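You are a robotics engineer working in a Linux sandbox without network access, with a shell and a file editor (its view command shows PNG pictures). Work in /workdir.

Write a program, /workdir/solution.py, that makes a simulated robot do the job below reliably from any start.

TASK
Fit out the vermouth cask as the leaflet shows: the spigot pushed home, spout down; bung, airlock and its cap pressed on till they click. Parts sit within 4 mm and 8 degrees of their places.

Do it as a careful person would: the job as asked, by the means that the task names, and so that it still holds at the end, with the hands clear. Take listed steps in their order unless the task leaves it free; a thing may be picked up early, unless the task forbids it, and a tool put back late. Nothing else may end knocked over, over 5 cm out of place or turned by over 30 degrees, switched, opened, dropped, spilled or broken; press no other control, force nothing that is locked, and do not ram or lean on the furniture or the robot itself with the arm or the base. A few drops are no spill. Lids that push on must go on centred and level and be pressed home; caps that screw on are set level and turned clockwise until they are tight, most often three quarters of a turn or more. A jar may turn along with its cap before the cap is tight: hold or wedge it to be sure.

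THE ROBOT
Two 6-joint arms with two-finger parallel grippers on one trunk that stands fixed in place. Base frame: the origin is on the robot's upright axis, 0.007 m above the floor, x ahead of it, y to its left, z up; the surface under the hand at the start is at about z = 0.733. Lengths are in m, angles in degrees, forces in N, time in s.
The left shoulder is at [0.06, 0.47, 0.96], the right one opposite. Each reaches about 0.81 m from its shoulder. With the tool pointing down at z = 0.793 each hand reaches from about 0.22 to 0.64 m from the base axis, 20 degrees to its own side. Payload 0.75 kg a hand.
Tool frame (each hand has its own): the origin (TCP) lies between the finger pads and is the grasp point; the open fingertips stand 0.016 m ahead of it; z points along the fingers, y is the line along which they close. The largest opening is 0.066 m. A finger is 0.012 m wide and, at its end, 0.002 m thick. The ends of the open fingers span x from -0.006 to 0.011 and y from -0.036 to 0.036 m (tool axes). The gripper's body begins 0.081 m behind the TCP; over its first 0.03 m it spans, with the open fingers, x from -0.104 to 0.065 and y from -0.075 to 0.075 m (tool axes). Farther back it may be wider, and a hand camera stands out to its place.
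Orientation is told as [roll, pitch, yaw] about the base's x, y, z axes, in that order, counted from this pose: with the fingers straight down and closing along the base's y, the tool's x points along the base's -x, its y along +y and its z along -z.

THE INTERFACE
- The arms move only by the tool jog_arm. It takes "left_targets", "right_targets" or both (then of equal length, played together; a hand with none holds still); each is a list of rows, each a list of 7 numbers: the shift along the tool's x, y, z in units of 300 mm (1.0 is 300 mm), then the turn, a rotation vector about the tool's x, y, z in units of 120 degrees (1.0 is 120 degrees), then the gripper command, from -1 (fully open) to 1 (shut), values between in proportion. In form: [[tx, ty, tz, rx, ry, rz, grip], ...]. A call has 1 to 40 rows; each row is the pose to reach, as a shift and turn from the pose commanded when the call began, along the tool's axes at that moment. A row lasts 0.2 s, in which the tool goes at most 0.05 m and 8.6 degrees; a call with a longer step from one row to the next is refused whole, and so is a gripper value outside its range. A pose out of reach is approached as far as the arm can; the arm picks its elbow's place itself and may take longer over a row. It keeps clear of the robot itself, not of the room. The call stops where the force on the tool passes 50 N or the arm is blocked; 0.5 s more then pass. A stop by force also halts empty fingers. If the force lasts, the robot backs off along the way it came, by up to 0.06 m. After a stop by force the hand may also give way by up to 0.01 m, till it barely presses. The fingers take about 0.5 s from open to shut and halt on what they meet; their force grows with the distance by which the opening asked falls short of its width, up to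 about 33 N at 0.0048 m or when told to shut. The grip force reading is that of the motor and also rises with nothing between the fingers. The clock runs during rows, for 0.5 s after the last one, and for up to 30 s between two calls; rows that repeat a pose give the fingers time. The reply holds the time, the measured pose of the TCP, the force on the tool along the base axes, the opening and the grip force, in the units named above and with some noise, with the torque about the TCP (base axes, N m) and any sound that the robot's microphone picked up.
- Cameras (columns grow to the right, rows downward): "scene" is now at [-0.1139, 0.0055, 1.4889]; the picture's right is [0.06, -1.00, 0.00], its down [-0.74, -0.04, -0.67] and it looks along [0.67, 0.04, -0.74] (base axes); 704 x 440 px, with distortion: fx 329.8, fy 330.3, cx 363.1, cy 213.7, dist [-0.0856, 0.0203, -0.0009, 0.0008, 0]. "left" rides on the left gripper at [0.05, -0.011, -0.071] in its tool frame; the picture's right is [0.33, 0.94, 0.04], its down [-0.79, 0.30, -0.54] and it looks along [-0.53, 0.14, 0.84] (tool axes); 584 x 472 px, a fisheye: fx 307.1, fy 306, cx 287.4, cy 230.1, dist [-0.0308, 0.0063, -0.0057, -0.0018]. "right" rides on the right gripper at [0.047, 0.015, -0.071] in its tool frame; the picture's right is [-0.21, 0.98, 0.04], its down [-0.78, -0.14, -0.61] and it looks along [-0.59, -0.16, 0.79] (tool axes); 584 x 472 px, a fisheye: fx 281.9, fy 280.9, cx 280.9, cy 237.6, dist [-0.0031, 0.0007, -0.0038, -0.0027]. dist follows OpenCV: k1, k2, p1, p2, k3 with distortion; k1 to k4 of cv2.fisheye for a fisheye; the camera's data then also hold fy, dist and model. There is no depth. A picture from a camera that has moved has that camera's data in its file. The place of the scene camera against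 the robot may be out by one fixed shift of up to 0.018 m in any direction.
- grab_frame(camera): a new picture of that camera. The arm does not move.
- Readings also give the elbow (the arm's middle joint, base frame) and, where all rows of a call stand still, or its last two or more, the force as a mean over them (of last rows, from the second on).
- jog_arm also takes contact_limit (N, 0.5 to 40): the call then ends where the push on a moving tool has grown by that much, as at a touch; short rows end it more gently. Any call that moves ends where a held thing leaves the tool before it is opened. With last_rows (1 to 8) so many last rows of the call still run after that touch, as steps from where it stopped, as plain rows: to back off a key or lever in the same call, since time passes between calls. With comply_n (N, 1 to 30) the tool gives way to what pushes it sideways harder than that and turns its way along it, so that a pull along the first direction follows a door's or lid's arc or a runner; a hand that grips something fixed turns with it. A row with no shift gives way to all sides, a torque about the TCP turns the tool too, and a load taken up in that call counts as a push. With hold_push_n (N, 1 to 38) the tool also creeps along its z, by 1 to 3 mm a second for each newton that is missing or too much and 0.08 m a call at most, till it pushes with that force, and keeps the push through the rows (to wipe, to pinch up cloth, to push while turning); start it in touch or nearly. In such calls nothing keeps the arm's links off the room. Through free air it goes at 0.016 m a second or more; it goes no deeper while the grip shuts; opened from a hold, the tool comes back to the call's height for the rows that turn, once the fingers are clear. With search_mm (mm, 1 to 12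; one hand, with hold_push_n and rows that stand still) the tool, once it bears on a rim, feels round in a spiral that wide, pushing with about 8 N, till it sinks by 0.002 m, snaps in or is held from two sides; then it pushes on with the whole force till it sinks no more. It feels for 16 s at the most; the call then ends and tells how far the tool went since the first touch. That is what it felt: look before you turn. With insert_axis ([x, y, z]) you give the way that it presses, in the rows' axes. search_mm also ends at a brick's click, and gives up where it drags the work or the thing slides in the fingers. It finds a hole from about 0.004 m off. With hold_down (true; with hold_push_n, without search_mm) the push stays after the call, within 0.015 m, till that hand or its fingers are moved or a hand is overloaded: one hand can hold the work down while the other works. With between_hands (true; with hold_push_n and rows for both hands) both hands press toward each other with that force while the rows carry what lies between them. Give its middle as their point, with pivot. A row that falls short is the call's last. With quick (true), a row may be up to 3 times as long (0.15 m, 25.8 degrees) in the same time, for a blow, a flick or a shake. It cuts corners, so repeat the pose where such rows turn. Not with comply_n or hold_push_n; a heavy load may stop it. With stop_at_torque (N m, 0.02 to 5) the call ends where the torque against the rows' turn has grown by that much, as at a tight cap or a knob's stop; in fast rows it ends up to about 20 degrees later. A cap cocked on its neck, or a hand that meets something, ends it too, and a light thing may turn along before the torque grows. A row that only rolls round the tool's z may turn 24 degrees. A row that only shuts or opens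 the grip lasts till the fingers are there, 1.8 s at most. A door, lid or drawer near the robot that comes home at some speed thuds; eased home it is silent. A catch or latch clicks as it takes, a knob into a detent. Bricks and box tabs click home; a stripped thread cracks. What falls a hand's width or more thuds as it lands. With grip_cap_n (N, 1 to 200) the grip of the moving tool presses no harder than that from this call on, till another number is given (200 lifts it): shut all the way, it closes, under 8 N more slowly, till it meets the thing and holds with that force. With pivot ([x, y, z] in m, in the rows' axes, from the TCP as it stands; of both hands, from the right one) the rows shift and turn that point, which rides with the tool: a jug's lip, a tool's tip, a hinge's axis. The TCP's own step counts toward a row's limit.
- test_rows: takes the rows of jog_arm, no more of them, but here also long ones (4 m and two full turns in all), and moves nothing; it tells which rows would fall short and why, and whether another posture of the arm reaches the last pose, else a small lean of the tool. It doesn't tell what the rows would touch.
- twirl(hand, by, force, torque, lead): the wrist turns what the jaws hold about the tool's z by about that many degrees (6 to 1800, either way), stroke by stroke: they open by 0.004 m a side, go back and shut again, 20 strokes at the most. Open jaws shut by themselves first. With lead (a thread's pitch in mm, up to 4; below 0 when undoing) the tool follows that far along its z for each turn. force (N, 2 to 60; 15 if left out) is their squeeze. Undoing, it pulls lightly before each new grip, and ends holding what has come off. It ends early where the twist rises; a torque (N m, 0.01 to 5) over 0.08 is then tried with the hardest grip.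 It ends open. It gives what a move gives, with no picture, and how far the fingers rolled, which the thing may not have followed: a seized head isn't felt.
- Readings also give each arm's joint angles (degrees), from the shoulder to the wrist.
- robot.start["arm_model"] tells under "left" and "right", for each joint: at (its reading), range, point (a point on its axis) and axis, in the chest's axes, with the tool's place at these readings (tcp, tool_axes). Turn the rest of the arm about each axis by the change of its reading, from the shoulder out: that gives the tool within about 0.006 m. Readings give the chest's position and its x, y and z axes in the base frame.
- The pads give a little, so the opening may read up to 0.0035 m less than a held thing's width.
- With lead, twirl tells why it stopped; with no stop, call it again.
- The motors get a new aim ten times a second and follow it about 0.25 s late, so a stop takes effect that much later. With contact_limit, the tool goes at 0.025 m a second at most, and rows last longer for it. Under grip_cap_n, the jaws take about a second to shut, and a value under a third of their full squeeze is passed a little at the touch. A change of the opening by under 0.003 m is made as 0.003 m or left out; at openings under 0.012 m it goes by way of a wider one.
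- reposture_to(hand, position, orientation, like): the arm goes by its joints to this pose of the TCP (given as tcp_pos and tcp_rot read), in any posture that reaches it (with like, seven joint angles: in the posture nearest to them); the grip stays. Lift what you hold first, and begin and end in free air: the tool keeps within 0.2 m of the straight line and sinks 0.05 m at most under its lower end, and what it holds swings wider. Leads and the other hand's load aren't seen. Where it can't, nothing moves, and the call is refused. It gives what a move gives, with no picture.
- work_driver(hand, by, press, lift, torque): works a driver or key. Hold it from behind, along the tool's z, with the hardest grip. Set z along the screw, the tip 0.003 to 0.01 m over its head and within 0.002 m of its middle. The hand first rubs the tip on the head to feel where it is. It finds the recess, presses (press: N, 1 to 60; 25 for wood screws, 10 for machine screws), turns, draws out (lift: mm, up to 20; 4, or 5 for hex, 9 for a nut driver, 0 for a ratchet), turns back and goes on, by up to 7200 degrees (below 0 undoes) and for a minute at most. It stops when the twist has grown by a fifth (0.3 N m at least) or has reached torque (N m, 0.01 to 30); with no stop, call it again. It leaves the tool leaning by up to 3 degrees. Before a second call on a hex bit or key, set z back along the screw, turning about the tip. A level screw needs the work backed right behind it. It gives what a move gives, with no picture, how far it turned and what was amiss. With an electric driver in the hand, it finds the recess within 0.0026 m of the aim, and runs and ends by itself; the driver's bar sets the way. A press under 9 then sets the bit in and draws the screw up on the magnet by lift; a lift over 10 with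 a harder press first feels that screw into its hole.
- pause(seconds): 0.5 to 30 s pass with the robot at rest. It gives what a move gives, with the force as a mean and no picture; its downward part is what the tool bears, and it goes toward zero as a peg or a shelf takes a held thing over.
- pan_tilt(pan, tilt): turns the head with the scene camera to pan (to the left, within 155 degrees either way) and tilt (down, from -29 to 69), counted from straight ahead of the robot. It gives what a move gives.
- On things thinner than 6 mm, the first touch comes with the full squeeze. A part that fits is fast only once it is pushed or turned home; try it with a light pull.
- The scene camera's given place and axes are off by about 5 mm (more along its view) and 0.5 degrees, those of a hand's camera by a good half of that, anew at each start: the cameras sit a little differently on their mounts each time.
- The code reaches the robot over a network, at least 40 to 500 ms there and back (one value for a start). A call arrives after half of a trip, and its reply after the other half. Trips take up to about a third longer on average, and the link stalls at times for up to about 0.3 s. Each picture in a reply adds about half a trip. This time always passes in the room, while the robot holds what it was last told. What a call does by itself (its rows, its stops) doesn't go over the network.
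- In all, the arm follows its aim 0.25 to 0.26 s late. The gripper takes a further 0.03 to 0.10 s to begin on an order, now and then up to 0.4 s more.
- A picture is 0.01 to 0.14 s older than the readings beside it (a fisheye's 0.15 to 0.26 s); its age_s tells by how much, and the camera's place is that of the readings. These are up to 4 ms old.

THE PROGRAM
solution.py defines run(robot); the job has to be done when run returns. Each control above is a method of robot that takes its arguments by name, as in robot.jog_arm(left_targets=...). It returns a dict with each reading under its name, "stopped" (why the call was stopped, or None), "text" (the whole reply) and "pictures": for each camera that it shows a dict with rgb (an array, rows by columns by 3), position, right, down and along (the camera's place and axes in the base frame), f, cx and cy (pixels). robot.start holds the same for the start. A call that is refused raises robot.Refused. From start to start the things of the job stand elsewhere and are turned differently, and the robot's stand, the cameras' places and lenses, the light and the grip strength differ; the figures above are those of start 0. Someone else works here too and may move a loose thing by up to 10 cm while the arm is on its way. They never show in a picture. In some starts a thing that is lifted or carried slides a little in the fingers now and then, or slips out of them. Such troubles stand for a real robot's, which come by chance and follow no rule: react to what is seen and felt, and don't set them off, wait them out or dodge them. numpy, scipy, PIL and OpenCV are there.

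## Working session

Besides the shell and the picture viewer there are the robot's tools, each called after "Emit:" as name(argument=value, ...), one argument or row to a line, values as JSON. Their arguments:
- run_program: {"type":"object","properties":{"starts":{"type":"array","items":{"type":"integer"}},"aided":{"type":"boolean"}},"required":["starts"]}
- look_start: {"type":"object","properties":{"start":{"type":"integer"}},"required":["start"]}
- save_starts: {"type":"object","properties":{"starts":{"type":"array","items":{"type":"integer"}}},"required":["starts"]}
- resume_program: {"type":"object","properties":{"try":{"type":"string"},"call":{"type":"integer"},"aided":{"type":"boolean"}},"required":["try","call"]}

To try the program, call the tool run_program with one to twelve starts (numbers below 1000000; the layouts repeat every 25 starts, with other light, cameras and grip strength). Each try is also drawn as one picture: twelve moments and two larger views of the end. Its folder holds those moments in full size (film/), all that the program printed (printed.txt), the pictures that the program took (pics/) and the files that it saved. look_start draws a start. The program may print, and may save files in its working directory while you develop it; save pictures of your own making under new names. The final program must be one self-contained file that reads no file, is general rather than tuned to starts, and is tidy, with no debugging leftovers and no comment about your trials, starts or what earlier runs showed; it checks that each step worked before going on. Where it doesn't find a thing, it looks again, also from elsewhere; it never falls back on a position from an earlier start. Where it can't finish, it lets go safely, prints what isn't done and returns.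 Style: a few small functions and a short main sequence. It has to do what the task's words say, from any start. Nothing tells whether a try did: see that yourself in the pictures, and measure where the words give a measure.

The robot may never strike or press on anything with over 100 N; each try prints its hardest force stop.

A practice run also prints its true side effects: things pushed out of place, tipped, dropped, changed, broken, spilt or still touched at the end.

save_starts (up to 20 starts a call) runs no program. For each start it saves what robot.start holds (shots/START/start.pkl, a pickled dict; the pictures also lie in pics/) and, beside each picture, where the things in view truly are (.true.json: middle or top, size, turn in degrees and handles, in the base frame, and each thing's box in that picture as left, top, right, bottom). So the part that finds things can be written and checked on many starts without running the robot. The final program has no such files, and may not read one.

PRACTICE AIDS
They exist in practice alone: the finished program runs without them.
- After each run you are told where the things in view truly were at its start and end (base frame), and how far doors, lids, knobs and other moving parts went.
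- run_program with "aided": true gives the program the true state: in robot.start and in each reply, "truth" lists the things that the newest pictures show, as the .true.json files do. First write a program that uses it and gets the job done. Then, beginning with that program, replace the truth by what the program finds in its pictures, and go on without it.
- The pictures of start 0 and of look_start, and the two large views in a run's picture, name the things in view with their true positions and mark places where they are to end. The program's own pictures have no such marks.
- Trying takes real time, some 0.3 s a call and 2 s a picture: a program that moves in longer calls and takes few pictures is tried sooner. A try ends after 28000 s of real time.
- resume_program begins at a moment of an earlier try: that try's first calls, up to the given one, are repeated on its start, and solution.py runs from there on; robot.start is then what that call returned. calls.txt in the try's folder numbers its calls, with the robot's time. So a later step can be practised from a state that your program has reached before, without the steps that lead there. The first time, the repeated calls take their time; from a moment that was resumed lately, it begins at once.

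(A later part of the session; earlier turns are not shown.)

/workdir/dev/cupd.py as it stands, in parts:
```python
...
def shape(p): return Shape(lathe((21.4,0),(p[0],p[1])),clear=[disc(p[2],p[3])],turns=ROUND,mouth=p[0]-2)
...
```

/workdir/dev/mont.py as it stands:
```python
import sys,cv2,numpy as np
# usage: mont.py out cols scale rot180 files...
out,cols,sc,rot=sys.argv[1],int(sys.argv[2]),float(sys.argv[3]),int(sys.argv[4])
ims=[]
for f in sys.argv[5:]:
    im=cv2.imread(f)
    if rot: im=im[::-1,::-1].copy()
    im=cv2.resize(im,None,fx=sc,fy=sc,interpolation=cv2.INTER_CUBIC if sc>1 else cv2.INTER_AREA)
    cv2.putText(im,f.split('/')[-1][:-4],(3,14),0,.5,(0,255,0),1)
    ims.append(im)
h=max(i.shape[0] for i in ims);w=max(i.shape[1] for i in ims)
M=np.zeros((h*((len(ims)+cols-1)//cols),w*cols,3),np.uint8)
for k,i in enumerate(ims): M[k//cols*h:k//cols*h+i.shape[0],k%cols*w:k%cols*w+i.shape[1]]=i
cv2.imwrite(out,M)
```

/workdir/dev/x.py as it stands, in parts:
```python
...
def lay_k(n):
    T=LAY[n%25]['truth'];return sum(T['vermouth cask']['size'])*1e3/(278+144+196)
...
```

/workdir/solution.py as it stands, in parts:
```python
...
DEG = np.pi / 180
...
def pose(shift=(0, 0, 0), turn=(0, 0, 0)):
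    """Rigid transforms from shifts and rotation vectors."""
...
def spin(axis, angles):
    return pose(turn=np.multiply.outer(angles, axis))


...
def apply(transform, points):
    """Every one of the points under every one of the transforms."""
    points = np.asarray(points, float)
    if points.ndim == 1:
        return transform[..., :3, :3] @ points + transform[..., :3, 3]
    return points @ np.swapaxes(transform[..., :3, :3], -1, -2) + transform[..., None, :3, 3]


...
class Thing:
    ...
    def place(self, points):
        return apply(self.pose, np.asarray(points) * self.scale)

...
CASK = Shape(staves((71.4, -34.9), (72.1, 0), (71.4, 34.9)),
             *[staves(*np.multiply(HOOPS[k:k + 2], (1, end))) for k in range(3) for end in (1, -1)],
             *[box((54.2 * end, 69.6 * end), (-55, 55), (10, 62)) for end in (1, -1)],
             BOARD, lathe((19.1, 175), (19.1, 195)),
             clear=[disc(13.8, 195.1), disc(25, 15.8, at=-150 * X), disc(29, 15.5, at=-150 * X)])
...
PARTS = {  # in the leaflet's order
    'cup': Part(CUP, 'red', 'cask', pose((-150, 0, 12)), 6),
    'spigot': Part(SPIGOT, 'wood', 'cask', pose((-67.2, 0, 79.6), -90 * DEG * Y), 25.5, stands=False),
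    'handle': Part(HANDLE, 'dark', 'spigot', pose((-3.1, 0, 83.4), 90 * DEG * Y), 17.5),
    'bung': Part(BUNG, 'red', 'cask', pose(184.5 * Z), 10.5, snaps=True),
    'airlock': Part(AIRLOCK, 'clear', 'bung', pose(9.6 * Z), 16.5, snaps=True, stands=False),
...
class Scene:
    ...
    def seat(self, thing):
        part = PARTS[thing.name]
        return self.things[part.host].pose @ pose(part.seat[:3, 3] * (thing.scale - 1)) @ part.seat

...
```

View /tmp/m.png

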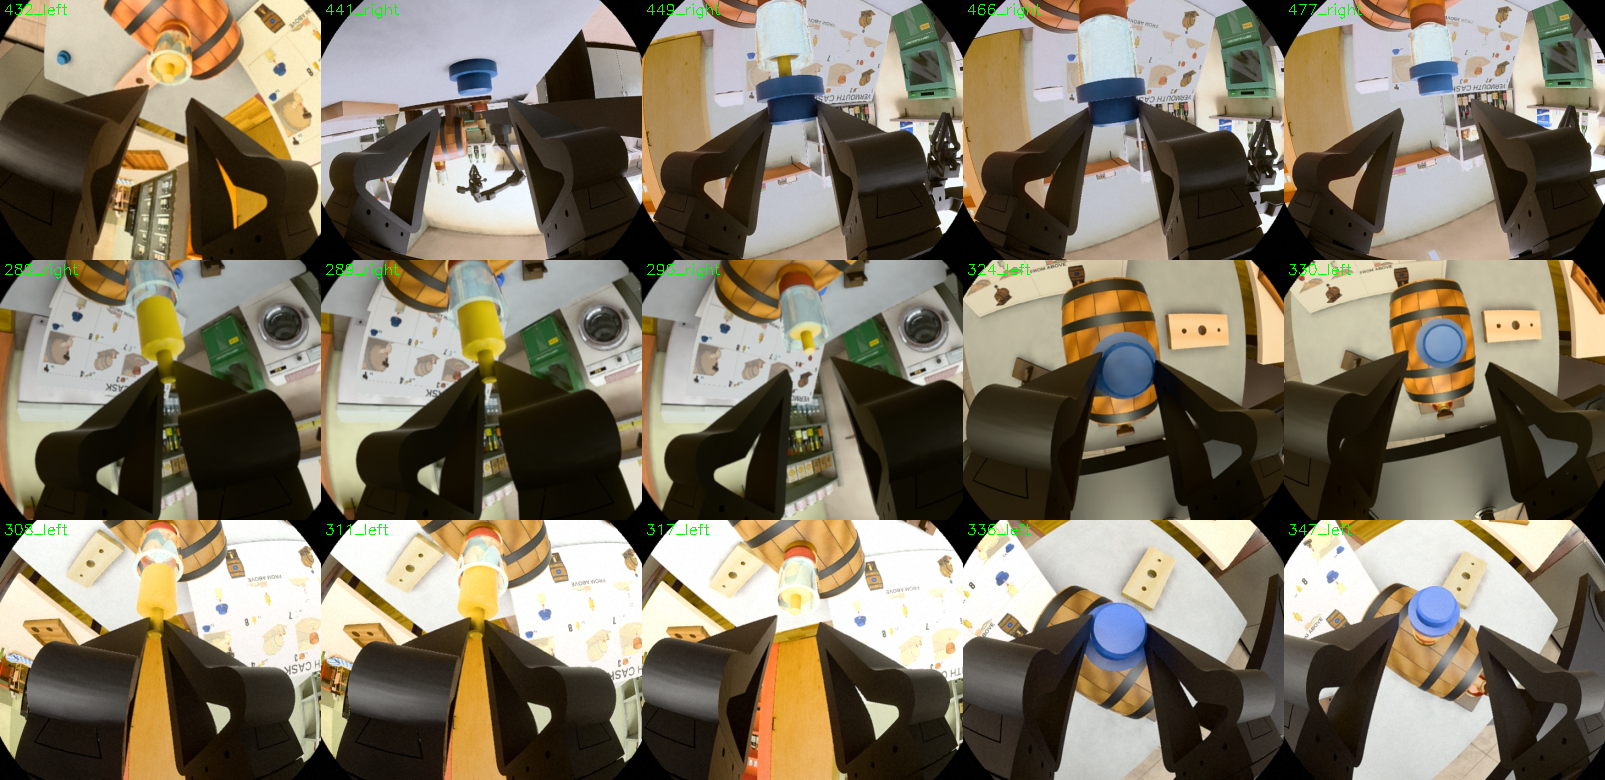

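View /tmp/m2.png

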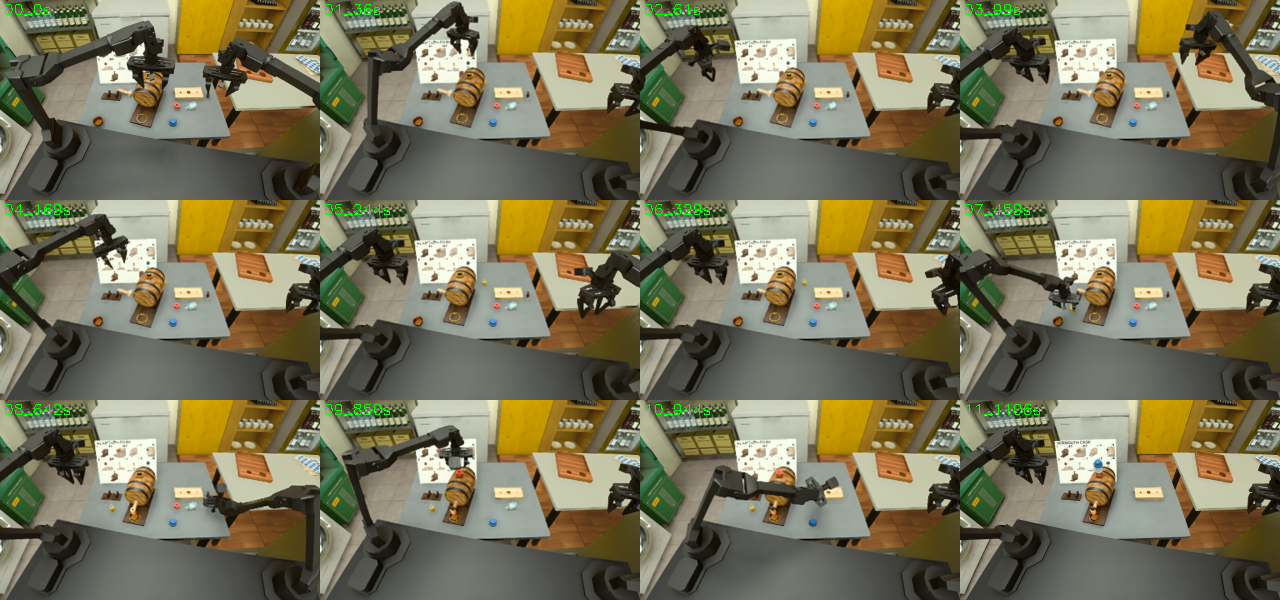

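Emit:
run_program(
  starts=[1200,1201,1204,1205,1209,1210,1212,1215,1218,1219,1221,1224],
  aided=false,
)

```text
start 1200: the program ran to its end; ended at 623 s after 322 calls; force stops 0; side effects: none; picture: runs/081_start1200/film.png
truly, at the start (base frame, m): vermouth cask middle [0.46, -0.038, 0.827], turned -94.0 degrees; wooden spigot middle [0.644, 0.281, 0.746], turned -44.0 degrees; spigot handle middle [0.407, 0.121, 0.752], turned -90.0 degrees; copper drip cup middle [0.357, 0.243, 0.746], turned 59.0 degrees; airlock float middle [0.561, -0.212, 0.758], turned -90.0 degrees; bored bung middle [0.272, -0.377, 0.746], turned -157.0 degrees; airlock body middle [0.308, -0.155, 0.752], turned 87.0 degrees; airlock cap middle [0.28, -0.238, 0.746], turned 161.0 degrees; tap rest middle [0.579, 0.169, 0.753], turned -97.0 degrees; fittings block middle [0.46, -0.346, 0.744], turned -83.0 degrees
truly, at the end (base frame, m): vermouth cask middle [0.46, -0.04, 0.827], turned -94.0 degrees; wooden spigot middle [0.395, -0.036, 0.801], turned -94.0 degrees; spigot handle middle [0.361, -0.033, 0.822], turned -94.0 degrees; copper drip cup middle [0.36, -0.033, 0.757], turned -4.0 degrees; airlock float middle [0.504, -0.042, 0.969], turned -110.0 degrees; bored bung middle [0.504, -0.043, 0.922], turned 103.0 degrees; airlock body middle [0.504, -0.043, 0.951], turned -147.0 degrees; airlock cap middle [0.504, -0.043, 0.988], turned 70.0 degrees; fittings block middle [0.46, -0.346, 0.744], turned -83.0 degrees
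All parts are fitted.

start 1201: the program ran to its end; ended at 745 s after 350 calls; force stops 0; side effects: none; picture: runs/081_start1201/film.png
truly, at the start (base frame, m): vermouth cask middle [0.392, 0.012, 0.834], turned -103.0 degrees; wooden spigot middle [0.399, 0.302, 0.752], turned -15.0 degrees; spigot handle middle [0.342, 0.23, 0.761], turned 36.0 degrees; copper drip cup middle [0.218, -0.342, 0.754], turned -88.0 degrees; airlock float middle [0.239, -0.222, 0.766], turned 152.0 degrees; bored bung middle [0.237, -0.063, 0.754], turned 136.0 degrees; airlock body middle [0.514, -0.171, 0.76], turned -89.0 degrees; airlock cap middle [0.502, 0.188, 0.754], turned 28.0 degrees; fittings block middle [0.406, -0.249, 0.78], turned -88.0 degrees; tap rest middle [0.437, 0.237, 0.761], turned -99.0 degrees
truly, at the end (base frame, m): vermouth cask middle [0.392, 0.012, 0.834], turned -103.0 degrees; wooden spigot middle [0.329, 0.026, 0.808], turned -103.0 degrees; spigot handle middle [0.295, 0.034, 0.83], turned -104.0 degrees; copper drip cup middle [0.297, 0.033, 0.766], turned 49.0 degrees; airlock float middle [0.435, 0.004, 0.975], turned 54.0 degrees; bored bung middle [0.434, 0.003, 0.928], turned 15.0 degrees; airlock body middle [0.434, 0.003, 0.957], turned -93.0 degrees; airlock cap middle [0.434, 0.003, 0.993], turned 62.0 degrees; fittings block middle [0.406, -0.249, 0.78], turned -88.0 degrees; tap rest middle [0.437, 0.237, 0.761], turned -99.0 degrees
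Looking again, because the bung is not where it should be
All parts are fitted.

start 1204: the program ran to its end; ended at 1299 s after 605 calls; force stops 0; side effects: none; picture: runs/081_start1204/film.png
truly, at the start (base frame, m): vermouth cask middle [0.332, 0.129, 0.832], turned -103.0 degrees; wooden spigot middle [0.262, 0.39, 0.752], turned -179.0 degrees; spigot handle middle [0.593, -0.083, 0.758], turned 102.0 degrees; copper drip cup middle [0.314, -0.15, 0.752], turned -25.0 degrees; airlock float middle [0.263, -0.045, 0.764], turned -17.0 degrees; bored bung middle [0.473, -0.242, 0.752], turned -54.0 degrees; airlock body middle [0.324, -0.266, 0.757], turned 21.0 degrees; airlock cap middle [0.22, 0.311, 0.752], turned -38.0 degrees; tap rest middle [0.338, 0.299, 0.759], turned -136.0 degrees; fittings block middle [0.477, -0.091, 0.75], turned -52.0 degrees; leaflet middle [0.601, 0.286, 0.868], turned -81.0 degrees
truly, at the end (base frame, m): vermouth cask middle [0.332, 0.129, 0.832], turned -103.0 degrees; wooden spigot middle [0.269, 0.144, 0.806], turned -103.0 degrees; spigot handle middle [0.236, 0.152, 0.828], turned 77.0 degrees; copper drip cup middle [0.235, 0.153, 0.763], turned 17.0 degrees; tap rest middle [0.338, 0.299, 0.759], turned -136.0 degrees; leaflet middle [0.601, 0.286, 0.868], turned -81.0 degrees
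Looking again, because stopped in row 5 (left hand): the held thing left the tool; the commanded pose is now the measured one
Looking again, because stopped in row 15 (left hand): the held thing left the tool; the commanded pose is now the measured one
Looking again, because the left hand missed the spigot
All parts are fitted.

start 1205: the program ran to its end; ended at 635 s after 303 calls; force stops 0; side effects: none; picture: runs/081_start1205/film.png
truly, at the start (base frame, m): vermouth cask middle [0.341, 0.093, 0.843], turned -81.0 degrees; wooden spigot middle [0.382, 0.251, 0.762], turned 22.0 degrees; spigot handle middle [0.557, -0.067, 0.769], turned 95.0 degrees; copper drip cup middle [0.235, 0.371, 0.762], turned 175.0 degrees; airlock float middle [0.299, -0.025, 0.774], turned -168.0 degrees; bored bung middle [0.445, -0.213, 0.762], turned -86.0 degrees; airlock body middle [0.227, -0.156, 0.768], turned 104.0 degrees; airlock cap middle [0.374, -0.153, 0.762], turned 26.0 degrees; fittings block middle [0.483, -0.092, 0.76], turned -81.0 degrees
truly, at the end (base frame, m): vermouth cask middle [0.341, 0.094, 0.843], turned -81.0 degrees; wooden spigot middle [0.276, 0.084, 0.817], turned -81.0 degrees; spigot handle middle [0.242, 0.079, 0.838], turned 100.0 degrees; copper drip cup middle [0.243, 0.079, 0.774], turned 21.0 degrees; airlock float middle [0.383, 0.102, 0.984], turned 115.0 degrees; bored bung middle [0.384, 0.1, 0.937], turned -132.0 degrees; airlock body middle [0.384, 0.1, 0.966], turned -132.0 degrees; airlock cap middle [0.384, 0.1, 1.003], turned -7.0 degrees; tap rest middle [0.385, 0.371, 0.769], turned -56.0 degrees; leaflet middle [0.553, 0.363, 0.878], turned -81.0 degrees
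All parts are fitted.

start 1209: the program ran to its end; ended at 626 s after 297 calls; force stops 0; side effects: none; picture: runs/081_start1209/film.png
truly, at the start (base frame, m): vermouth cask middle [0.44, 0.154, 0.836], turned -105.0 degrees; wooden spigot middle [0.543, 0.282, 0.754], turned -120.0 degrees; spigot handle middle [0.249, -0.203, 0.757], turned -159.0 degrees; copper drip cup middle [0.333, 0.411, 0.75], turned -108.0 degrees; airlock float middle [0.337, -0.006, 0.763], turned 57.0 degrees; bored bung middle [0.395, 0.008, 0.75], turned -102.0 degrees; airlock body middle [0.236, -0.066, 0.756], turned 121.0 degrees; airlock cap middle [0.547, 0.011, 0.75], turned -51.0 degrees; fittings block middle [0.494, -0.175, 0.748], turned -122.0 degrees
truly, at the end (base frame, m): vermouth cask middle [0.44, 0.154, 0.836], turned -105.0 degrees; wooden spigot middle [0.373, 0.171, 0.808], turned -105.0 degrees; spigot handle middle [0.338, 0.181, 0.831], turned 76.0 degrees; copper drip cup middle [0.338, 0.181, 0.762], turned 98.0 degrees; airlock float middle [0.486, 0.141, 0.987], turned 94.0 degrees; bored bung middle [0.485, 0.142, 0.937], turned -166.0 degrees; airlock body middle [0.485, 0.142, 0.967], turned 90.0 degrees; airlock cap middle [0.485, 0.142, 1.006], turned 43.0 degrees; tap rest middle [0.495, 0.318, 0.758], turned -107.0 degrees
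All parts are fitted.

start 1210: the program ran to its end; ended at 751 s after 330 calls; force stops 0; side effects: none; picture: runs/081_start1210/film.png
truly, at the start (base frame, m): vermouth cask middle [0.492, 0.091, 0.84], turned -89.0 degrees; wooden spigot middle [0.494, 0.354, 0.755], turned -87.0 degrees; spigot handle middle [0.31, -0.222, 0.762], turned -18.0 degrees; copper drip cup middle [0.506, 0.265, 0.755], turned -20.0 degrees; airlock float middle [0.418, -0.108, 0.767], turned -38.0 degrees; bored bung middle [0.334, -0.121, 0.755], turned 137.0 degrees; airlock body middle [0.249, -0.212, 0.761], turned 66.0 degrees; airlock cap middle [0.657, -0.174, 0.755], turned -177.0 degrees; fittings block middle [0.541, -0.211, 0.753], turned -79.0 degrees
truly, at the end (base frame, m): vermouth cask middle [0.492, 0.089, 0.84], turned -88.0 degrees; wooden spigot middle [0.422, 0.087, 0.813], turned -88.0 degrees; spigot handle middle [0.386, 0.086, 0.835], turned 92.0 degrees; copper drip cup middle [0.386, 0.087, 0.767], turned 106.0 degrees; airlock float middle [0.538, 0.09, 0.991], turned -42.0 degrees; bored bung middle [0.538, 0.09, 0.941], turned 166.0 degrees; airlock body middle [0.538, 0.09, 0.971], turned -108.0 degrees; airlock cap middle [0.538, 0.09, 1.011], turned -141.0 degrees
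All parts are fitted.

start 1212: the program ran to its end; ended at 814 s after 362 calls; force stops 0; side effects: none; picture: runs/081_start1212/film.png
truly, at the start (base frame, m): vermouth cask middle [0.381, 0.04, 0.837], turned -79.0 degrees; wooden spigot middle [0.451, 0.283, 0.751], turned 42.0 degrees; spigot handle middle [0.274, -0.223, 0.758], turned 65.0 degrees; copper drip cup middle [0.286, 0.324, 0.751], turned -38.0 degrees; airlock float middle [0.349, -0.216, 0.764], turned -45.0 degrees; bored bung middle [0.54, -0.1, 0.751], turned 3.0 degrees; airlock body middle [0.333, -0.091, 0.757], turned -179.0 degrees; airlock cap middle [0.529, -0.331, 0.751], turned -108.0 degrees; fittings block middle [0.476, -0.225, 0.749], turned -112.0 degrees; tap rest middle [0.489, 0.225, 0.759], turned -92.0 degrees
truly, at the end (base frame, m): vermouth cask middle [0.383, 0.038, 0.837], turned -79.0 degrees; wooden spigot middle [0.314, 0.025, 0.81], turned -79.0 degrees; spigot handle middle [0.278, 0.017, 0.832], turned 102.0 degrees; copper drip cup middle [0.279, 0.019, 0.764], turned 115.0 degrees; airlock float middle [0.429, 0.048, 0.989], turned -90.0 degrees; bored bung middle [0.428, 0.048, 0.939], turned -1.0 degrees; airlock body middle [0.428, 0.048, 0.969], turned -169.0 degrees; airlock cap middle [0.428, 0.048, 1.009], turned -168.0 degrees; fittings block middle [0.476, -0.225, 0.749], turned -112.0 degrees; tap rest middle [0.489, 0.225, 0.759], turned -92.0 degrees
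Looking again, because the cup is not where it should be
All parts are fitted.

start 1215: the program ran to its end; ended at 976 s after 416 calls; force stops 0; side effects: none; picture: runs/081_start1215/film.png
truly, at the start (base frame, m): vermouth cask middle [0.406, 0.202, 0.833], turned -72.0 degrees; wooden spigot middle [0.348, 0.351, 0.752], turned -38.0 degrees; spigot handle middle [0.414, 0.094, 0.759], turned 125.0 degrees; copper drip cup middle [0.284, 0.459, 0.752], turned -103.0 degrees; airlock float middle [0.632, -0.082, 0.764], turned -140.0 degrees; bored bung middle [0.48, -0.164, 0.752], turned 180.0 degrees; airlock body middle [0.296, -0.048, 0.758], turned 174.0 degrees; airlock cap middle [0.386, -0.128, 0.752], turned -120.0 degrees; fittings block middle [0.504, -0.043, 0.75], turned -62.0 degrees; tap rest middle [0.415, 0.459, 0.759], turned -29.0 degrees
truly, at the end (base frame, m): vermouth cask middle [0.406, 0.202, 0.833], turned -72.0 degrees; wooden spigot middle [0.344, 0.181, 0.807], turned -71.0 degrees; spigot handle middle [0.311, 0.17, 0.828], turned 108.0 degrees; copper drip cup middle [0.313, 0.171, 0.764], turned 123.0 degrees; airlock float middle [0.449, 0.215, 0.975], turned -16.0 degrees; bored bung middle [0.448, 0.216, 0.928], turned -101.0 degrees; airlock body middle [0.448, 0.216, 0.957], turned 139.0 degrees; airlock cap middle [0.448, 0.216, 0.994], turned -37.0 degrees; tap rest middle [0.415, 0.459, 0.759], turned -29.0 degrees
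Looking again, because the airlock is not where it should be
All parts are fitted.

start 1218: the program ran to its end; ended at 652 s after 325 calls; force stops 0; side effects: none; picture: runs/081_start1218/film.png
truly, at the start (base frame, m): vermouth cask middle [0.397, -0.001, 0.839], turned -105.0 degrees; wooden spigot middle [0.569, 0.151, 0.753], turned -117.0 degrees; spigot handle middle [0.323, -0.2, 0.76], turned 22.0 degrees; copper drip cup middle [0.304, 0.171, 0.753], turned 22.0 degrees; airlock float middle [0.424, -0.119, 0.765], turned -146.0 degrees; bored bung middle [0.197, -0.171, 0.753], turned 79.0 degrees; airlock body middle [0.374, -0.383, 0.759], turned 126.0 degrees; airlock cap middle [0.266, -0.296, 0.753], turned -159.0 degrees; fittings block middle [0.428, -0.254, 0.751], turned -136.0 degrees; tap rest middle [0.438, 0.254, 0.76], turned -147.0 degrees
truly, at the end (base frame, m): vermouth cask middle [0.397, -0.002, 0.839], turned -104.0 degrees; wooden spigot middle [0.329, 0.015, 0.811], turned -104.0 degrees; spigot handle middle [0.294, 0.024, 0.834], turned 71.0 degrees; copper drip cup middle [0.295, 0.025, 0.765], turned 172.0 degrees; airlock float middle [0.443, -0.015, 0.99], turned 175.0 degrees; bored bung middle [0.442, -0.014, 0.94], turned -74.0 degrees; airlock body middle [0.442, -0.014, 0.97], turned -137.0 degrees; airlock cap middle [0.442, -0.014, 1.01], turned 113.0 degrees; fittings block middle [0.428, -0.254, 0.751], turned -136.0 degrees; tap rest middle [0.438, 0.254, 0.76], turned -147.0 degrees
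All parts are fitted.

start 1219: the program ran to its end; ended at 702 s after 331 calls; force stops 0; side effects: none; picture: runs/081_start1219/film.png
truly, at the start (base frame, m): vermouth cask middle [0.35, 0.024, 0.833], turned -82.0 degrees; wooden spigot middle [0.45, 0.144, 0.748], turned -149.0 degrees; spigot handle middle [0.284, -0.142, 0.755], turned 63.0 degrees; copper drip cup middle [0.25, 0.198, 0.749], turned -85.0 degrees; airlock float middle [0.348, -0.085, 0.761], turned -145.0 degrees; bored bung middle [0.33, -0.191, 0.748], turned -179.0 degrees; airlock body middle [0.315, -0.255, 0.754], turned -157.0 degrees; airlock cap middle [0.464, -0.306, 0.748], turned -95.0 degrees; tap rest middle [0.375, 0.274, 0.756], turned -133.0 degrees; fittings block middle [0.476, -0.166, 0.746], turned -101.0 degrees; leaflet middle [0.602, 0.309, 0.877], turned -80.0 degrees
truly, at the end (base frame, m): vermouth cask middle [0.35, 0.024, 0.833], turned -82.0 degrees; wooden spigot middle [0.282, 0.015, 0.806], turned -82.0 degrees; spigot handle middle [0.246, 0.01, 0.828], turned -81.0 degrees; copper drip cup middle [0.247, 0.01, 0.761], turned 83.0 degrees; airlock float middle [0.396, 0.03, 0.981], turned 173.0 degrees; bored bung middle [0.395, 0.03, 0.932], turned -94.0 degrees; airlock body middle [0.395, 0.03, 0.962], turned -104.0 degrees; airlock cap middle [0.395, 0.03, 1.001], turned -129.0 degrees; tap rest middle [0.375, 0.274, 0.756], turned -133.0 degrees; leaflet middle [0.602, 0.309, 0.877], turned -80.0 degrees
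All parts are fitted.

start 1221: the program ran to its end; ended at 669 s after 322 calls; force stops 0; side effects: none; picture: runs/081_start1221/film.png
truly, at the start (base frame, m): vermouth cask middle [0.347, 0.179, 0.841], turned -88.0 degrees; wooden spigot middle [0.362, 0.499, 0.755], turned 13.0 degrees; spigot handle middle [0.573, -0.202, 0.762], turned -164.0 degrees; copper drip cup middle [0.458, 0.318, 0.755], turned 137.0 degrees; airlock float middle [0.376, -0.187, 0.768], turned 104.0 degrees; bored bung middle [0.33, 0.044, 0.755], turned -56.0 degrees; airlock body middle [0.255, -0.14, 0.761], turned -38.0 degrees; airlock cap middle [0.594, 0.071, 0.755], turned -128.0 degrees; fittings block middle [0.481, -0.045, 0.782], turned -110.0 degrees; tap rest middle [0.365, 0.353, 0.763], turned -79.0 degrees
truly, at the end (base frame, m): vermouth cask middle [0.347, 0.179, 0.841], turned -88.0 degrees; wooden spigot middle [0.277, 0.177, 0.813], turned -88.0 degrees; spigot handle middle [0.24, 0.176, 0.836], turned -88.0 degrees; copper drip cup middle [0.242, 0.176, 0.767], turned -68.0 degrees; tap rest middle [0.365, 0.353, 0.763], turned -79.0 degrees; leaflet middle [0.628, 0.376, 0.885], turned -81.0 degrees
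All parts are fitted.

start 1224: the program ran to its end; ended at 767 s after 363 calls; force stops 0; side effects: none; picture: runs/081_start1224/film.png
truly, at the start (base frame, m): vermouth cask middle [0.409, 0.057, 0.838], turned -102.0 degrees; wooden spigot middle [0.38, 0.142, 0.757], turned 168.0 degrees; spigot handle middle [0.316, -0.124, 0.764], turned -13.0 degrees; copper drip cup middle [0.518, 0.236, 0.758], turned 57.0 degrees; airlock float middle [0.37, -0.1, 0.769], turned 75.0 degrees; bored bung middle [0.457, -0.062, 0.757], turned -99.0 degrees; airlock body middle [0.298, -0.28, 0.763], turned -72.0 degrees; airlock cap middle [0.407, -0.305, 0.757], turned -156.0 degrees; fittings block middle [0.428, -0.181, 0.783], turned -96.0 degrees; tap rest middle [0.422, 0.32, 0.765], turned -45.0 degrees
truly, at the end (base frame, m): vermouth cask middle [0.409, 0.057, 0.838], turned -102.0 degrees; wooden spigot middle [0.345, 0.07, 0.812], turned -102.0 degrees; spigot handle middle [0.311, 0.076, 0.833], turned 79.0 degrees; copper drip cup middle [0.314, 0.076, 0.769], turned 152.0 degrees; airlock float middle [0.452, 0.047, 0.979], turned 127.0 degrees; bored bung middle [0.452, 0.048, 0.932], turned -116.0 degrees; airlock body middle [0.452, 0.048, 0.961], turned -117.0 degrees; airlock cap middle [0.452, 0.048, 0.998], turned 165.0 degrees; tap rest middle [0.422, 0.32, 0.765], turned -45.0 degrees; fittings block middle [0.428, -0.181, 0.783], turned -96.0 degrees
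Looking again, because the spigot is not where it should be
All parts are fitted.
```

```bash
cd /workdir; cmp solution.py /tmp/solution_080.py && echo same; cat dev/chk.py | head -60; ls runs | tail -14; head -3 e080.txt 2>/dev/null || find / -name e080.txt 2>/dev/null
```

```text
same
# rows: start, cask x y z yaw, spigot x y z yaw, handle x y z yaw, cup, float, bung, airlock, cap (x y z, mm)
from x import *
def nominal(k):
    T={'cask':Thing('cask',CASK,np.eye(4),k)}
    for n,p in PARTS.items(): T[n]=Thing(n,p.shape,T[p.host].pose@pose(p.seat[:3,3]*(k-1))@p.seat,k)
    M={n:(lambda c:(c.min(0)+c.max(0))/2)(t.place(t.shape.corners)) for n,t in T.items()}
    return {n:M[n]-M['cask'] for n in PARTS}
for line in sys.stdin:
    v=np.array(line.split(),float);n=int(v[0]);N=nominal(lay_k(n));c=v[1:4];R=spin(Z,-(v[4]+90)*DEG)
    P=dict(spigot=v[5:8],handle=v[9:12],**dict(zip(('cup','float','bung','airlock','cap'),v[13:].reshape(-1,3))))
    print(n,*['%s %.1f'%(m[:3],norm(apply(R,p-c)-N[m])) for m,p in P.items()],'yaw',v[8]-v[4],(v[12]-v[4]+90)%180-90)
080_start1223
080_start1233
081_start1200
081_start1201
081_start1204
081_start1205
081_start1209
081_start1210
081_start1212
081_start1215
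081_start1218
081_start1219
081_start1221
081_start1224
/workdir/dev/e080.txt
```

```bash
cd /workdir/runs; python ../dev/mont.py /tmp/m.png 5 0.55 0 $(for s in 1204 1221; do ls 081_start$s/pics/*.png | tail -9 | sed -n '1p;2p;3p;7p;8p'; done); ls -la /tmp/m.png
```

```text
-rw-r--r-- 1 agent agent 1310325 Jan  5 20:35 /tmp/m.png
```

View /tmp/m.png

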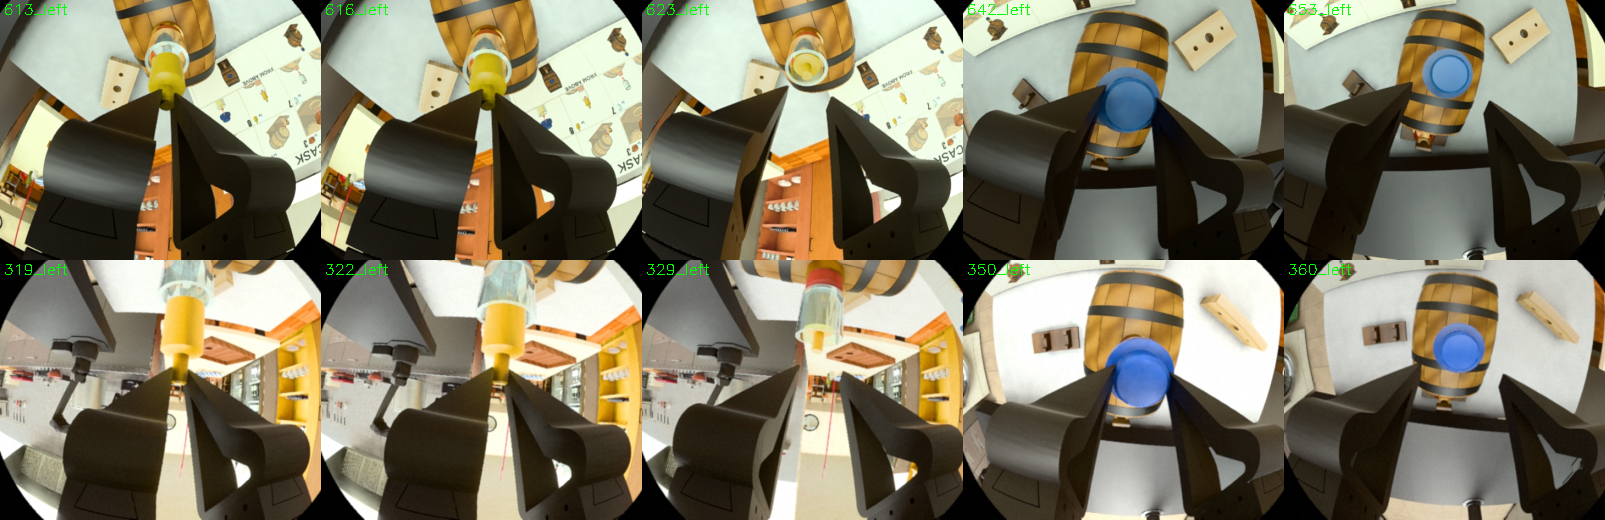

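```bash
cd /workdir/dev; cat > e081.txt <<'E'
1200 460 -40 827 -94 395 -36 801 -94 361 -33 822 -94 360 -33 757 504 -42 969 504 -43 922 504 -43 951 504 -43 988
1201 392 12 834 -103 329 26 808 -103 295 34 830 -104 297 33 766 435 4 975 434 3 928 434 3 957 434 3 993
1204 332 129 832 -103 269 144 806 -103 236 152 828 77 235 153 763 nan nan nan nan nan nan nan nan nan nan nan nan
1205 341 94 843 -81 276 84 817 -81 242 79 838 100 243 79 774 383 102 984 384 100 937 384 100 966 384 100 1003
1209 440 154 836 -105 373 171 808 -105 338 181 831 76 338 181 762 486 141 987 485 142 937 485 142 967 485 142 1006
1210 492 89 840 -88 422 87 813 -88 386 86 835 92 386 87 767 538 90 991 538 90 941 538 90 971 538 90 1011
1212 383 38 837 -79 314 25 810 -79 278 17 832 102 279 19 764 429 48 989 428 48 939 428 48 969 428 48 1009
1215 406 202 833 -72 344 181 807 -71 311 170 828 108 313 171 764 449 215 975 448 216 928 448 216 957 448 216 994
1218 397 -2 839 -104 329 15 811 -104 294 24 834 71 295 25 765 443 -15 990 442 -14 940 442 -14 970 442 -14 1010
1219 350 24 833 -82 282 15 806 -82 246 10 828 -81 247 10 761 396 30 981 395 30 932 395 30 962 395 30 1001
1221 347 179 841 -88 277 177 813 -88 240 176 836 -88 242 176 767 nan nan nan nan nan nan nan nan nan nan nan nan
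1224 409 57 838 -102 345 70 812 -102 311 76 833 79 314 76 769 452 47 979 452 48 932 452 48 961 452 48 998
E
python chk.py < e081.txt; cd ..; head -40 solution.py; tail -70 solution.py
```

```text
1200 spi 1.9 han 3.6 cup 1.3 flo 1.4 bun 0.3 air 0.8 cap 0.9 yaw 0.0 0.0
1201 spi 2.0 han 2.9 cup 1.0 flo 2.8 bun 0.8 air 1.8 cap 1.5 yaw 0.0 -1.0
1204 spi 2.1 han 2.7 cup 1.9 flo nan bun nan air nan cap nan yaw 0.0 0.0
1205 spi 1.6 han 3.8 cup 1.0 flo 1.8 bun 0.8 air 1.1 cap 1.5 yaw 0.0 1.0
1209 spi 2.4 han 3.5 cup 1.0 flo 2.3 bun 0.5 air 0.7 cap 0.7 yaw 0.0 1.0
1210 spi 1.1 han 3.6 cup 2.2 flo 2.1 bun 0.9 air 1.1 cap 2.0 yaw 0.0 0.0
1212 spi 1.0 han 3.7 cup 1.4 flo 2.5 bun 1.7 air 1.8 cap 2.5 yaw 0.0 1.0
1215 spi 1.8 han 3.7 cup 1.4 flo 1.7 bun 0.5 air 0.9 cap 1.0 yaw 1.0 0.0
1218 spi 1.9 han 3.5 cup 1.6 flo 2.3 bun 0.8 air 0.8 cap 1.3 yaw 0.0 -5.0
1219 spi 1.6 han 3.7 cup 0.8 flo 1.2 bun 0.5 air 0.7 cap 1.2 yaw 0.0 1.0
1221 spi 2.0 han 3.9 cup 1.0 flo nan bun nan air nan cap nan yaw 0.0 0.0
1224 spi 1.8 han 4.1 cup 1.8 flo 1.5 bun 0.5 air 0.9 cap 1.3 yaw 0.0 1.0
"""Fit out the vermouth cask: drip cup, spigot, handle, bung, airlock, float and cap.

The hand cameras survey the table, which also calibrates both arms. Each part is then
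found by its outline, carried (by way of the table where it must change hands or grip),
fitted and checked by sight. Lengths are in mm, angles in radians, forces in N; poses
are 4 x 4 matrices in the base frame unless their name says otherwise.
"""
import re
from contextlib import suppress
from copy import copy
from dataclasses import dataclass, replace
from itertools import combinations, product

import cv2
import numpy as np
from numpy.linalg import inv, norm
from scipy import ndimage, sparse
from scipy.spatial import ConvexHull
from scipy.spatial.transform import Rotation

DEG = np.pi / 180
X, Y, Z = np.eye(3)
DICE = np.random.default_rng(0)


class Setback(Exception):
    """A step did not come out as planned."""


# ---------------------------------------------------------------------------- geometry

def pose(shift=(0, 0, 0), turn=(0, 0, 0)):
    """Rigid transforms from shifts and rotation vectors."""
    shift, turn = np.broadcast_arrays(np.asarray(shift, float), np.asarray(turn, float))
    out = np.tile(np.eye(4), shift.shape[:-1] + (1, 1))
    matrices = Rotation.from_rotvec(turn.reshape(-1, 3).copy()).as_matrix()
    out[..., :3, :3] = matrices.reshape(turn.shape + (3,))
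    out[..., :3, 3] = shift
    return out

    for force in range(2, 13, 2):
        if (end.place - cask.pose)[:3, 3] @ heading > 4:
            arm.push(force * heading)
    arm.line(pose(-heading) @ arm.tool)
    let_go(arm)
    if way > 0:  # the fingertips may slide across the head
        cask.pose = place @ pose((inv(place) @ cask.pose)[0, 3] * X)
    scene.update(cask, scene.spot_cask([arm.look()]))


# ----------------------------------------------------------------------------- the job

def fit_parts(scene):
    """Work on the first part that is not home, until all are."""
    for _ in range(30 - len(scene.corrected)):
        if not scene.undone():
            return
        thing = scene.things[scene.undone()[0]]
        if scene.in_seat(thing):
            correct(scene, thing)
        else:
            carry(scene, thing, *plan_carry(scene, thing))
        scene.fitted.update(scene.things[name] for name in PARTS if name not in scene.undone())
    raise Setback('the parts do not stay home')


def bring_out(scene):
    """Move parts into the open that the fitted cask would hem in; if need be, draw it forward meanwhile."""
    for count, name in enumerate(PARTS):
        thing, later = scene.things[name], scene.imagine(list(PARTS)[:count])
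        cost = ease_of_taking(later, thing, 1)[0]
        if cost > 6:
            costs = {way: ease_of_taking(scene.imagine([], way), thing, 3)[0] + 2 * bool(way) + way / 20
                     for way in range(0, 91, 15) if not way or scene.room_for_cask(way)}
            if min(costs.values()) < cost - 1:
                slide_cask(scene, min(costs, key=costs.get))
                if leg := plan_aside(scene, thing, later):
                    carry(scene, thing, *leg)
    slide_cask(scene, 0)


def assemble(scene):
    if not scene.fitted:
        bring_out(scene)
    fit_parts(scene)
    correct(scene, scene.things['spigot'], slack=1)  # pressing the other parts on can shake it loose
    fit_parts(scene)


def clear_hands(scene):
    for arm in scene.arms:
        with suppress(Setback):
            holding, arm.load = arm.load and arm.width > 3, None
            if holding:
                let_go(arm)
            scene.hover(arm, PARKED)


def run(robot):
    scene = Scene(robot)
    for attempt in range(12):
        try:
            scene.take_stock(scatter=attempt > 0)
            assemble(scene)
            break
        except (Setback, ValueError) as reason:
            print('Looking again, because', reason)
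        finally:
            clear_hands(scene)
    print('Not fitted: ' + ', '.join(scene.undone()) if scene.undone() else 'All parts are fitted.')
```

```bash
cd /workdir/dev; cat > chk2.py <<'E'
from x import *
def nominal(k):
    T={'cask':Thing('cask',CASK,np.eye(4),k)}
    for n,p in PARTS.items(): T[n]=Thing(n,p.shape,T[p.host].pose@pose(p.seat[:3,3]*(k-1))@p.seat,k)
    M={n:(lambda c:(c.min(0)+c.max(0))/2)(t.place(t.shape.corners)) for n,t in T.items()}
    return {n:M[n]-M['cask'] for n in PARTS}
np.set_printoptions(precision=1,suppress=True)
A=[]
for line in sys.stdin:
    v=np.array(line.split(),float);n=int(v[0]);N=nominal(lay_k(n));c=v[1:4];R=spin(Z,-(v[4]+90)*DEG)
    s=apply(R,v[5:8]-c)-N['spigot'];h=apply(R,v[9:12]-c)-N['handle']
    print(n,'k %.3f'%lay_k(n),s,h,'%.1f'%norm(h),h-s,'%.1f'%norm(h-s));A.append(np.r_[s,h,h-s])
print(np.mean(A,0),np.std(A,0)); print(nominal(1))
E
cat e080.txt e081.txt | python chk2.py; grep -n "PARTS = " -A16 ../solution.py; grep -n "^SPIGOT\|^HANDLE" -A8 ../solution.py; ls ../runs/081_start1224 ../runs/081_start1224/film; cat ../runs/081_start1224/printed.txt | tail -30
```

```text
1233 k 1.073 [-0.3 -0.3 -1.3] [-0.8  0.  -3.3] 3.4 [-0.5  0.3 -2.1] 2.2
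1206 k 1.053 [ 1.3 -0.2 -1.8] [ 0.  -0.2 -3.4] 3.4 [-1.2 -0.  -1.6] 2.0
1207 k 1.058 [ 0.9  0.9 -1.6] [-0.5  0.5 -3.4] 3.4 [-1.3 -0.3 -1.7] 2.2
1217 k 1.076 [ 0.6  0.2 -2.2] [-1.4  0.8 -3.3] 3.7 [-2.   0.6 -1.1] 2.4
1220 k 1.050 [ 1.  -0.  -1.9] [-0.4 -0.7 -3.4] 3.5 [-1.3 -0.7 -1.5] 2.1
1213 k 1.037 [ 0.2 -0.3 -1.2] [-0.5  0.1 -3.4] 3.4 [-0.8  0.4 -2.2] 2.4
1211 k 0.982 [ 0.7  0.  -1.6] [-1.  -0.2 -2.5] 2.7 [-1.7 -0.3 -0.9] 2.0
1223 k 0.956 [ 0.6 -1.  -2.3] [-1.  -1.  -3.5] 3.8 [-1.6  0.  -1.2] 2.0
1214 k 0.953 [ 1.4 -0.1 -1.4] [-0.3 -0.7 -3.5] 3.6 [-1.7 -0.6 -2.2] 2.8
1203 k 0.960 [ 0.4 -0.7 -2.2] [ 0.1 -0.7 -3.5] 3.6 [-0.3 -0.  -1.3] 1.4
1222 k 1.015 [ 0.6  0.7 -1.8] [-1.   0.6 -3.4] 3.6 [-1.6 -0.1 -1.7] 2.3
1200 k 0.953 [ 1.3 -0.5 -1.4] [ 0.4  0.1 -3.5] 3.6 [-0.8  0.6 -2.2] 2.4
1201 k 0.939 [ 0.8 -0.5 -1.7] [-1.3 -0.4 -2.5] 2.9 [-2.1  0.1 -0.8] 2.3
1204 k 0.950 [ 1.4  0.4 -1.4] [ 0.6  0.8 -2.5] 2.7 [-0.8  0.4 -1.1] 1.4
1205 k 0.945 [ 0.1  0.3 -1.6] [-1.3  0.7 -3.5] 3.8 [-1.3  0.4 -2. ] 2.4
1209 k 1.008 [ 1.1 -0.9 -1.9] [-0.1 -0.3 -3.4] 3.5 [-1.2  0.6 -1.5] 2.0
1210 k 1.006 [ 0.1  0.4 -1. ] [-0.8  0.7 -3.4] 3.6 [-0.8  0.3 -2.5] 2.6
1212 k 1.011 [ 0.2  0.4 -0.9] [-1.3 -0.6 -3.4] 3.7 [-1.5 -1.  -2.6] 3.1
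1215 k 0.953 [ 0.9 -0.8 -1.4] [-0.5 -1.1 -3.5] 3.7 [-1.5 -0.3 -2.2] 2.6
1218 k 1.011 [ 0.3  0.  -1.9] [-0.4  0.3 -3.4] 3.5 [-0.8  0.3 -1.6] 1.8
1219 k 0.994 [ 0.6  0.6 -1.3] [-1.   0.6 -3.5] 3.7 [-1.6  0.1 -2.1] 2.7
1221 k 1.008 [ 0.2  0.4 -1.9] [-1.6  0.7 -3.4] 3.9 [-1.8  0.3 -1.5] 2.3
1224 k 0.945 [ 0.5 -0.6 -1.6] [-1.  -1.8 -3.5] 4.1 [-1.5 -1.2 -2. ] 2.7
[ 0.6 -0.1 -1.6 -0.6 -0.1 -3.3 -1.3 -0.  -1.7] [0.4 0.5 0.4 0.6 0.7 0.3 0.5 0.5 0.5]
{'cup': array([-104. ,    0. ,  -72.7]), 'spigot': array([-69.7,   0. , -25.8]), 'handle': array([-104.6,   -0. ,   -1.6]), 'bung': array([46. ,  0. , 99.8]), 'airlock': array([ 46. ,   0. , 129.3]), 'float': array([ 46. ,   0. , 148.1]), 'cap': array([ 46.,   0., 168.])}
235:PARTS = {  # in the leaflet's order
236-    'cup': Part(CUP, 'red', 'cask', pose((-150, 0, 12)), 6),
237-    'spigot': Part(SPIGOT, 'wood', 'cask', pose((-67.2, 0, 79.6), -90 * DEG * Y), 25.5, stands=False),
238-    'handle': Part(HANDLE, 'dark', 'spigot', pose((-3.1, 0, 83.4), 90 * DEG * Y), 17.5),
239-    'bung': Part(BUNG, 'red', 'cask', pose(184.5 * Z), 10.5, snaps=True),
240-    'airlock': Part(AIRLOCK, 'clear', 'bung', pose(9.6 * Z), 16.5, snaps=True, stands=False),
241-    'float': Part(FLOAT, 'yellow', 'airlock', pose(26.2 * Z), 40.3, play=2.5),
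242-    'cap': Part(CAP, 'blue', 'airlock', pose(59 * Z), 7, snaps=True),
243-}
244-AROUND = np.arange(0, 360, 15) * DEG
245-ALONG_X, ALONG_Y = AROUND[6::12], AROUND[::12]
246-HOLDS = {  # where a thing may be pinched: height, thickness there, depth in the jaws, and the ways they may close
247-    'cask': [(191.5, 38.2, 0, ALONG_X)],
248-    'cup': [(18, 51, 0, AROUND)],
249-    'spigot': [(50, 19, 0, AROUND), (58, 19, 0, AROUND)],
250-    'handle': [(33, 8.2, 0, ALONG_X), (31, 33.6, 0, ALONG_Y)],
251-    'bung': [(20, 34, 0, AROUND), (22.5, 34, 0, AROUND)],
208:SPIGOT = Shape(lathe((8.3, 0), (9.3, 25.4)), lathe((12.4, 25.4), (12.4, 33.4)), lathe((9.5, 33.4), (9.5, 80)),
209-               lathe((13.5, -10.6), (13.5, 14.2), axis=X, at=83.4 * Z), lathe((6.5, -10), (5, -29.6), axis=X, at=83.4 * Z),
210-               clear=[disc(6.8, 14.3, axis=X, at=83.4 * Z)])
211:HANDLE = Shape(lathe((5.1, 0), (5.1, 17.3)), lathe((8.8, 17.3), (8.8, 22.2)),
212-               rounded(box((-4.1, 4.1), (-16.8, 16.8), (22.5, 39.5)), 2.4), turns=2)
213-BUNG = Shape(lathe((11, 0), (12.2, 12)), lathe((17, 12), (17, 26)), clear=[disc(6, 26.1)], turns=ROUND)
214-AIRLOCK = Shape(lathe((3.8, 0), (3.8, 16.5)), lathe((3.8, 15.5), (19, 23.5), (19, 66)), turns=ROUND)
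215-FLOAT = Shape(lathe((12.5, 0), (12.5, 31.5), (4.4, 36.5)), lathe((4.4, 35.5), (4.4, 51.2)), turns=ROUND)
216-CAP = Shape(lathe((22.4, 0), (22.4, 10)), lathe((15.8, 10), (15.8, 25.4)), turns=ROUND)
217-PLATFORM = Thing('platform', Shape(box((-300, 178), (-620, 620), (0, 838))), np.eye(4))
218-UNSEEN = Thing('unseen', Shape(box((180, 1e3), (-1e3, 1e3), (0, 980)), box((560, 1e3), (-1e3, 1e3), (0, 1040))), np.eye(4))
219-TABLE = Shape(box((0, 1e3), (-1e3, 1e3), (-50, 0)))
../runs/081_start1224:
calls.txt
film
film.png
pics
printed.txt
solution.py

../runs/081_start1224/film:
00_0s.png
01_23s.png
02_58s.png
03_82s.png
04_106s.png
05_183s.png
06_229s.png
07_323s.png
08_423s.png
09_523s.png
10_719s.png
11_767s.png
Looking again, because the spigot is not where it should be
All parts are fitted.
```

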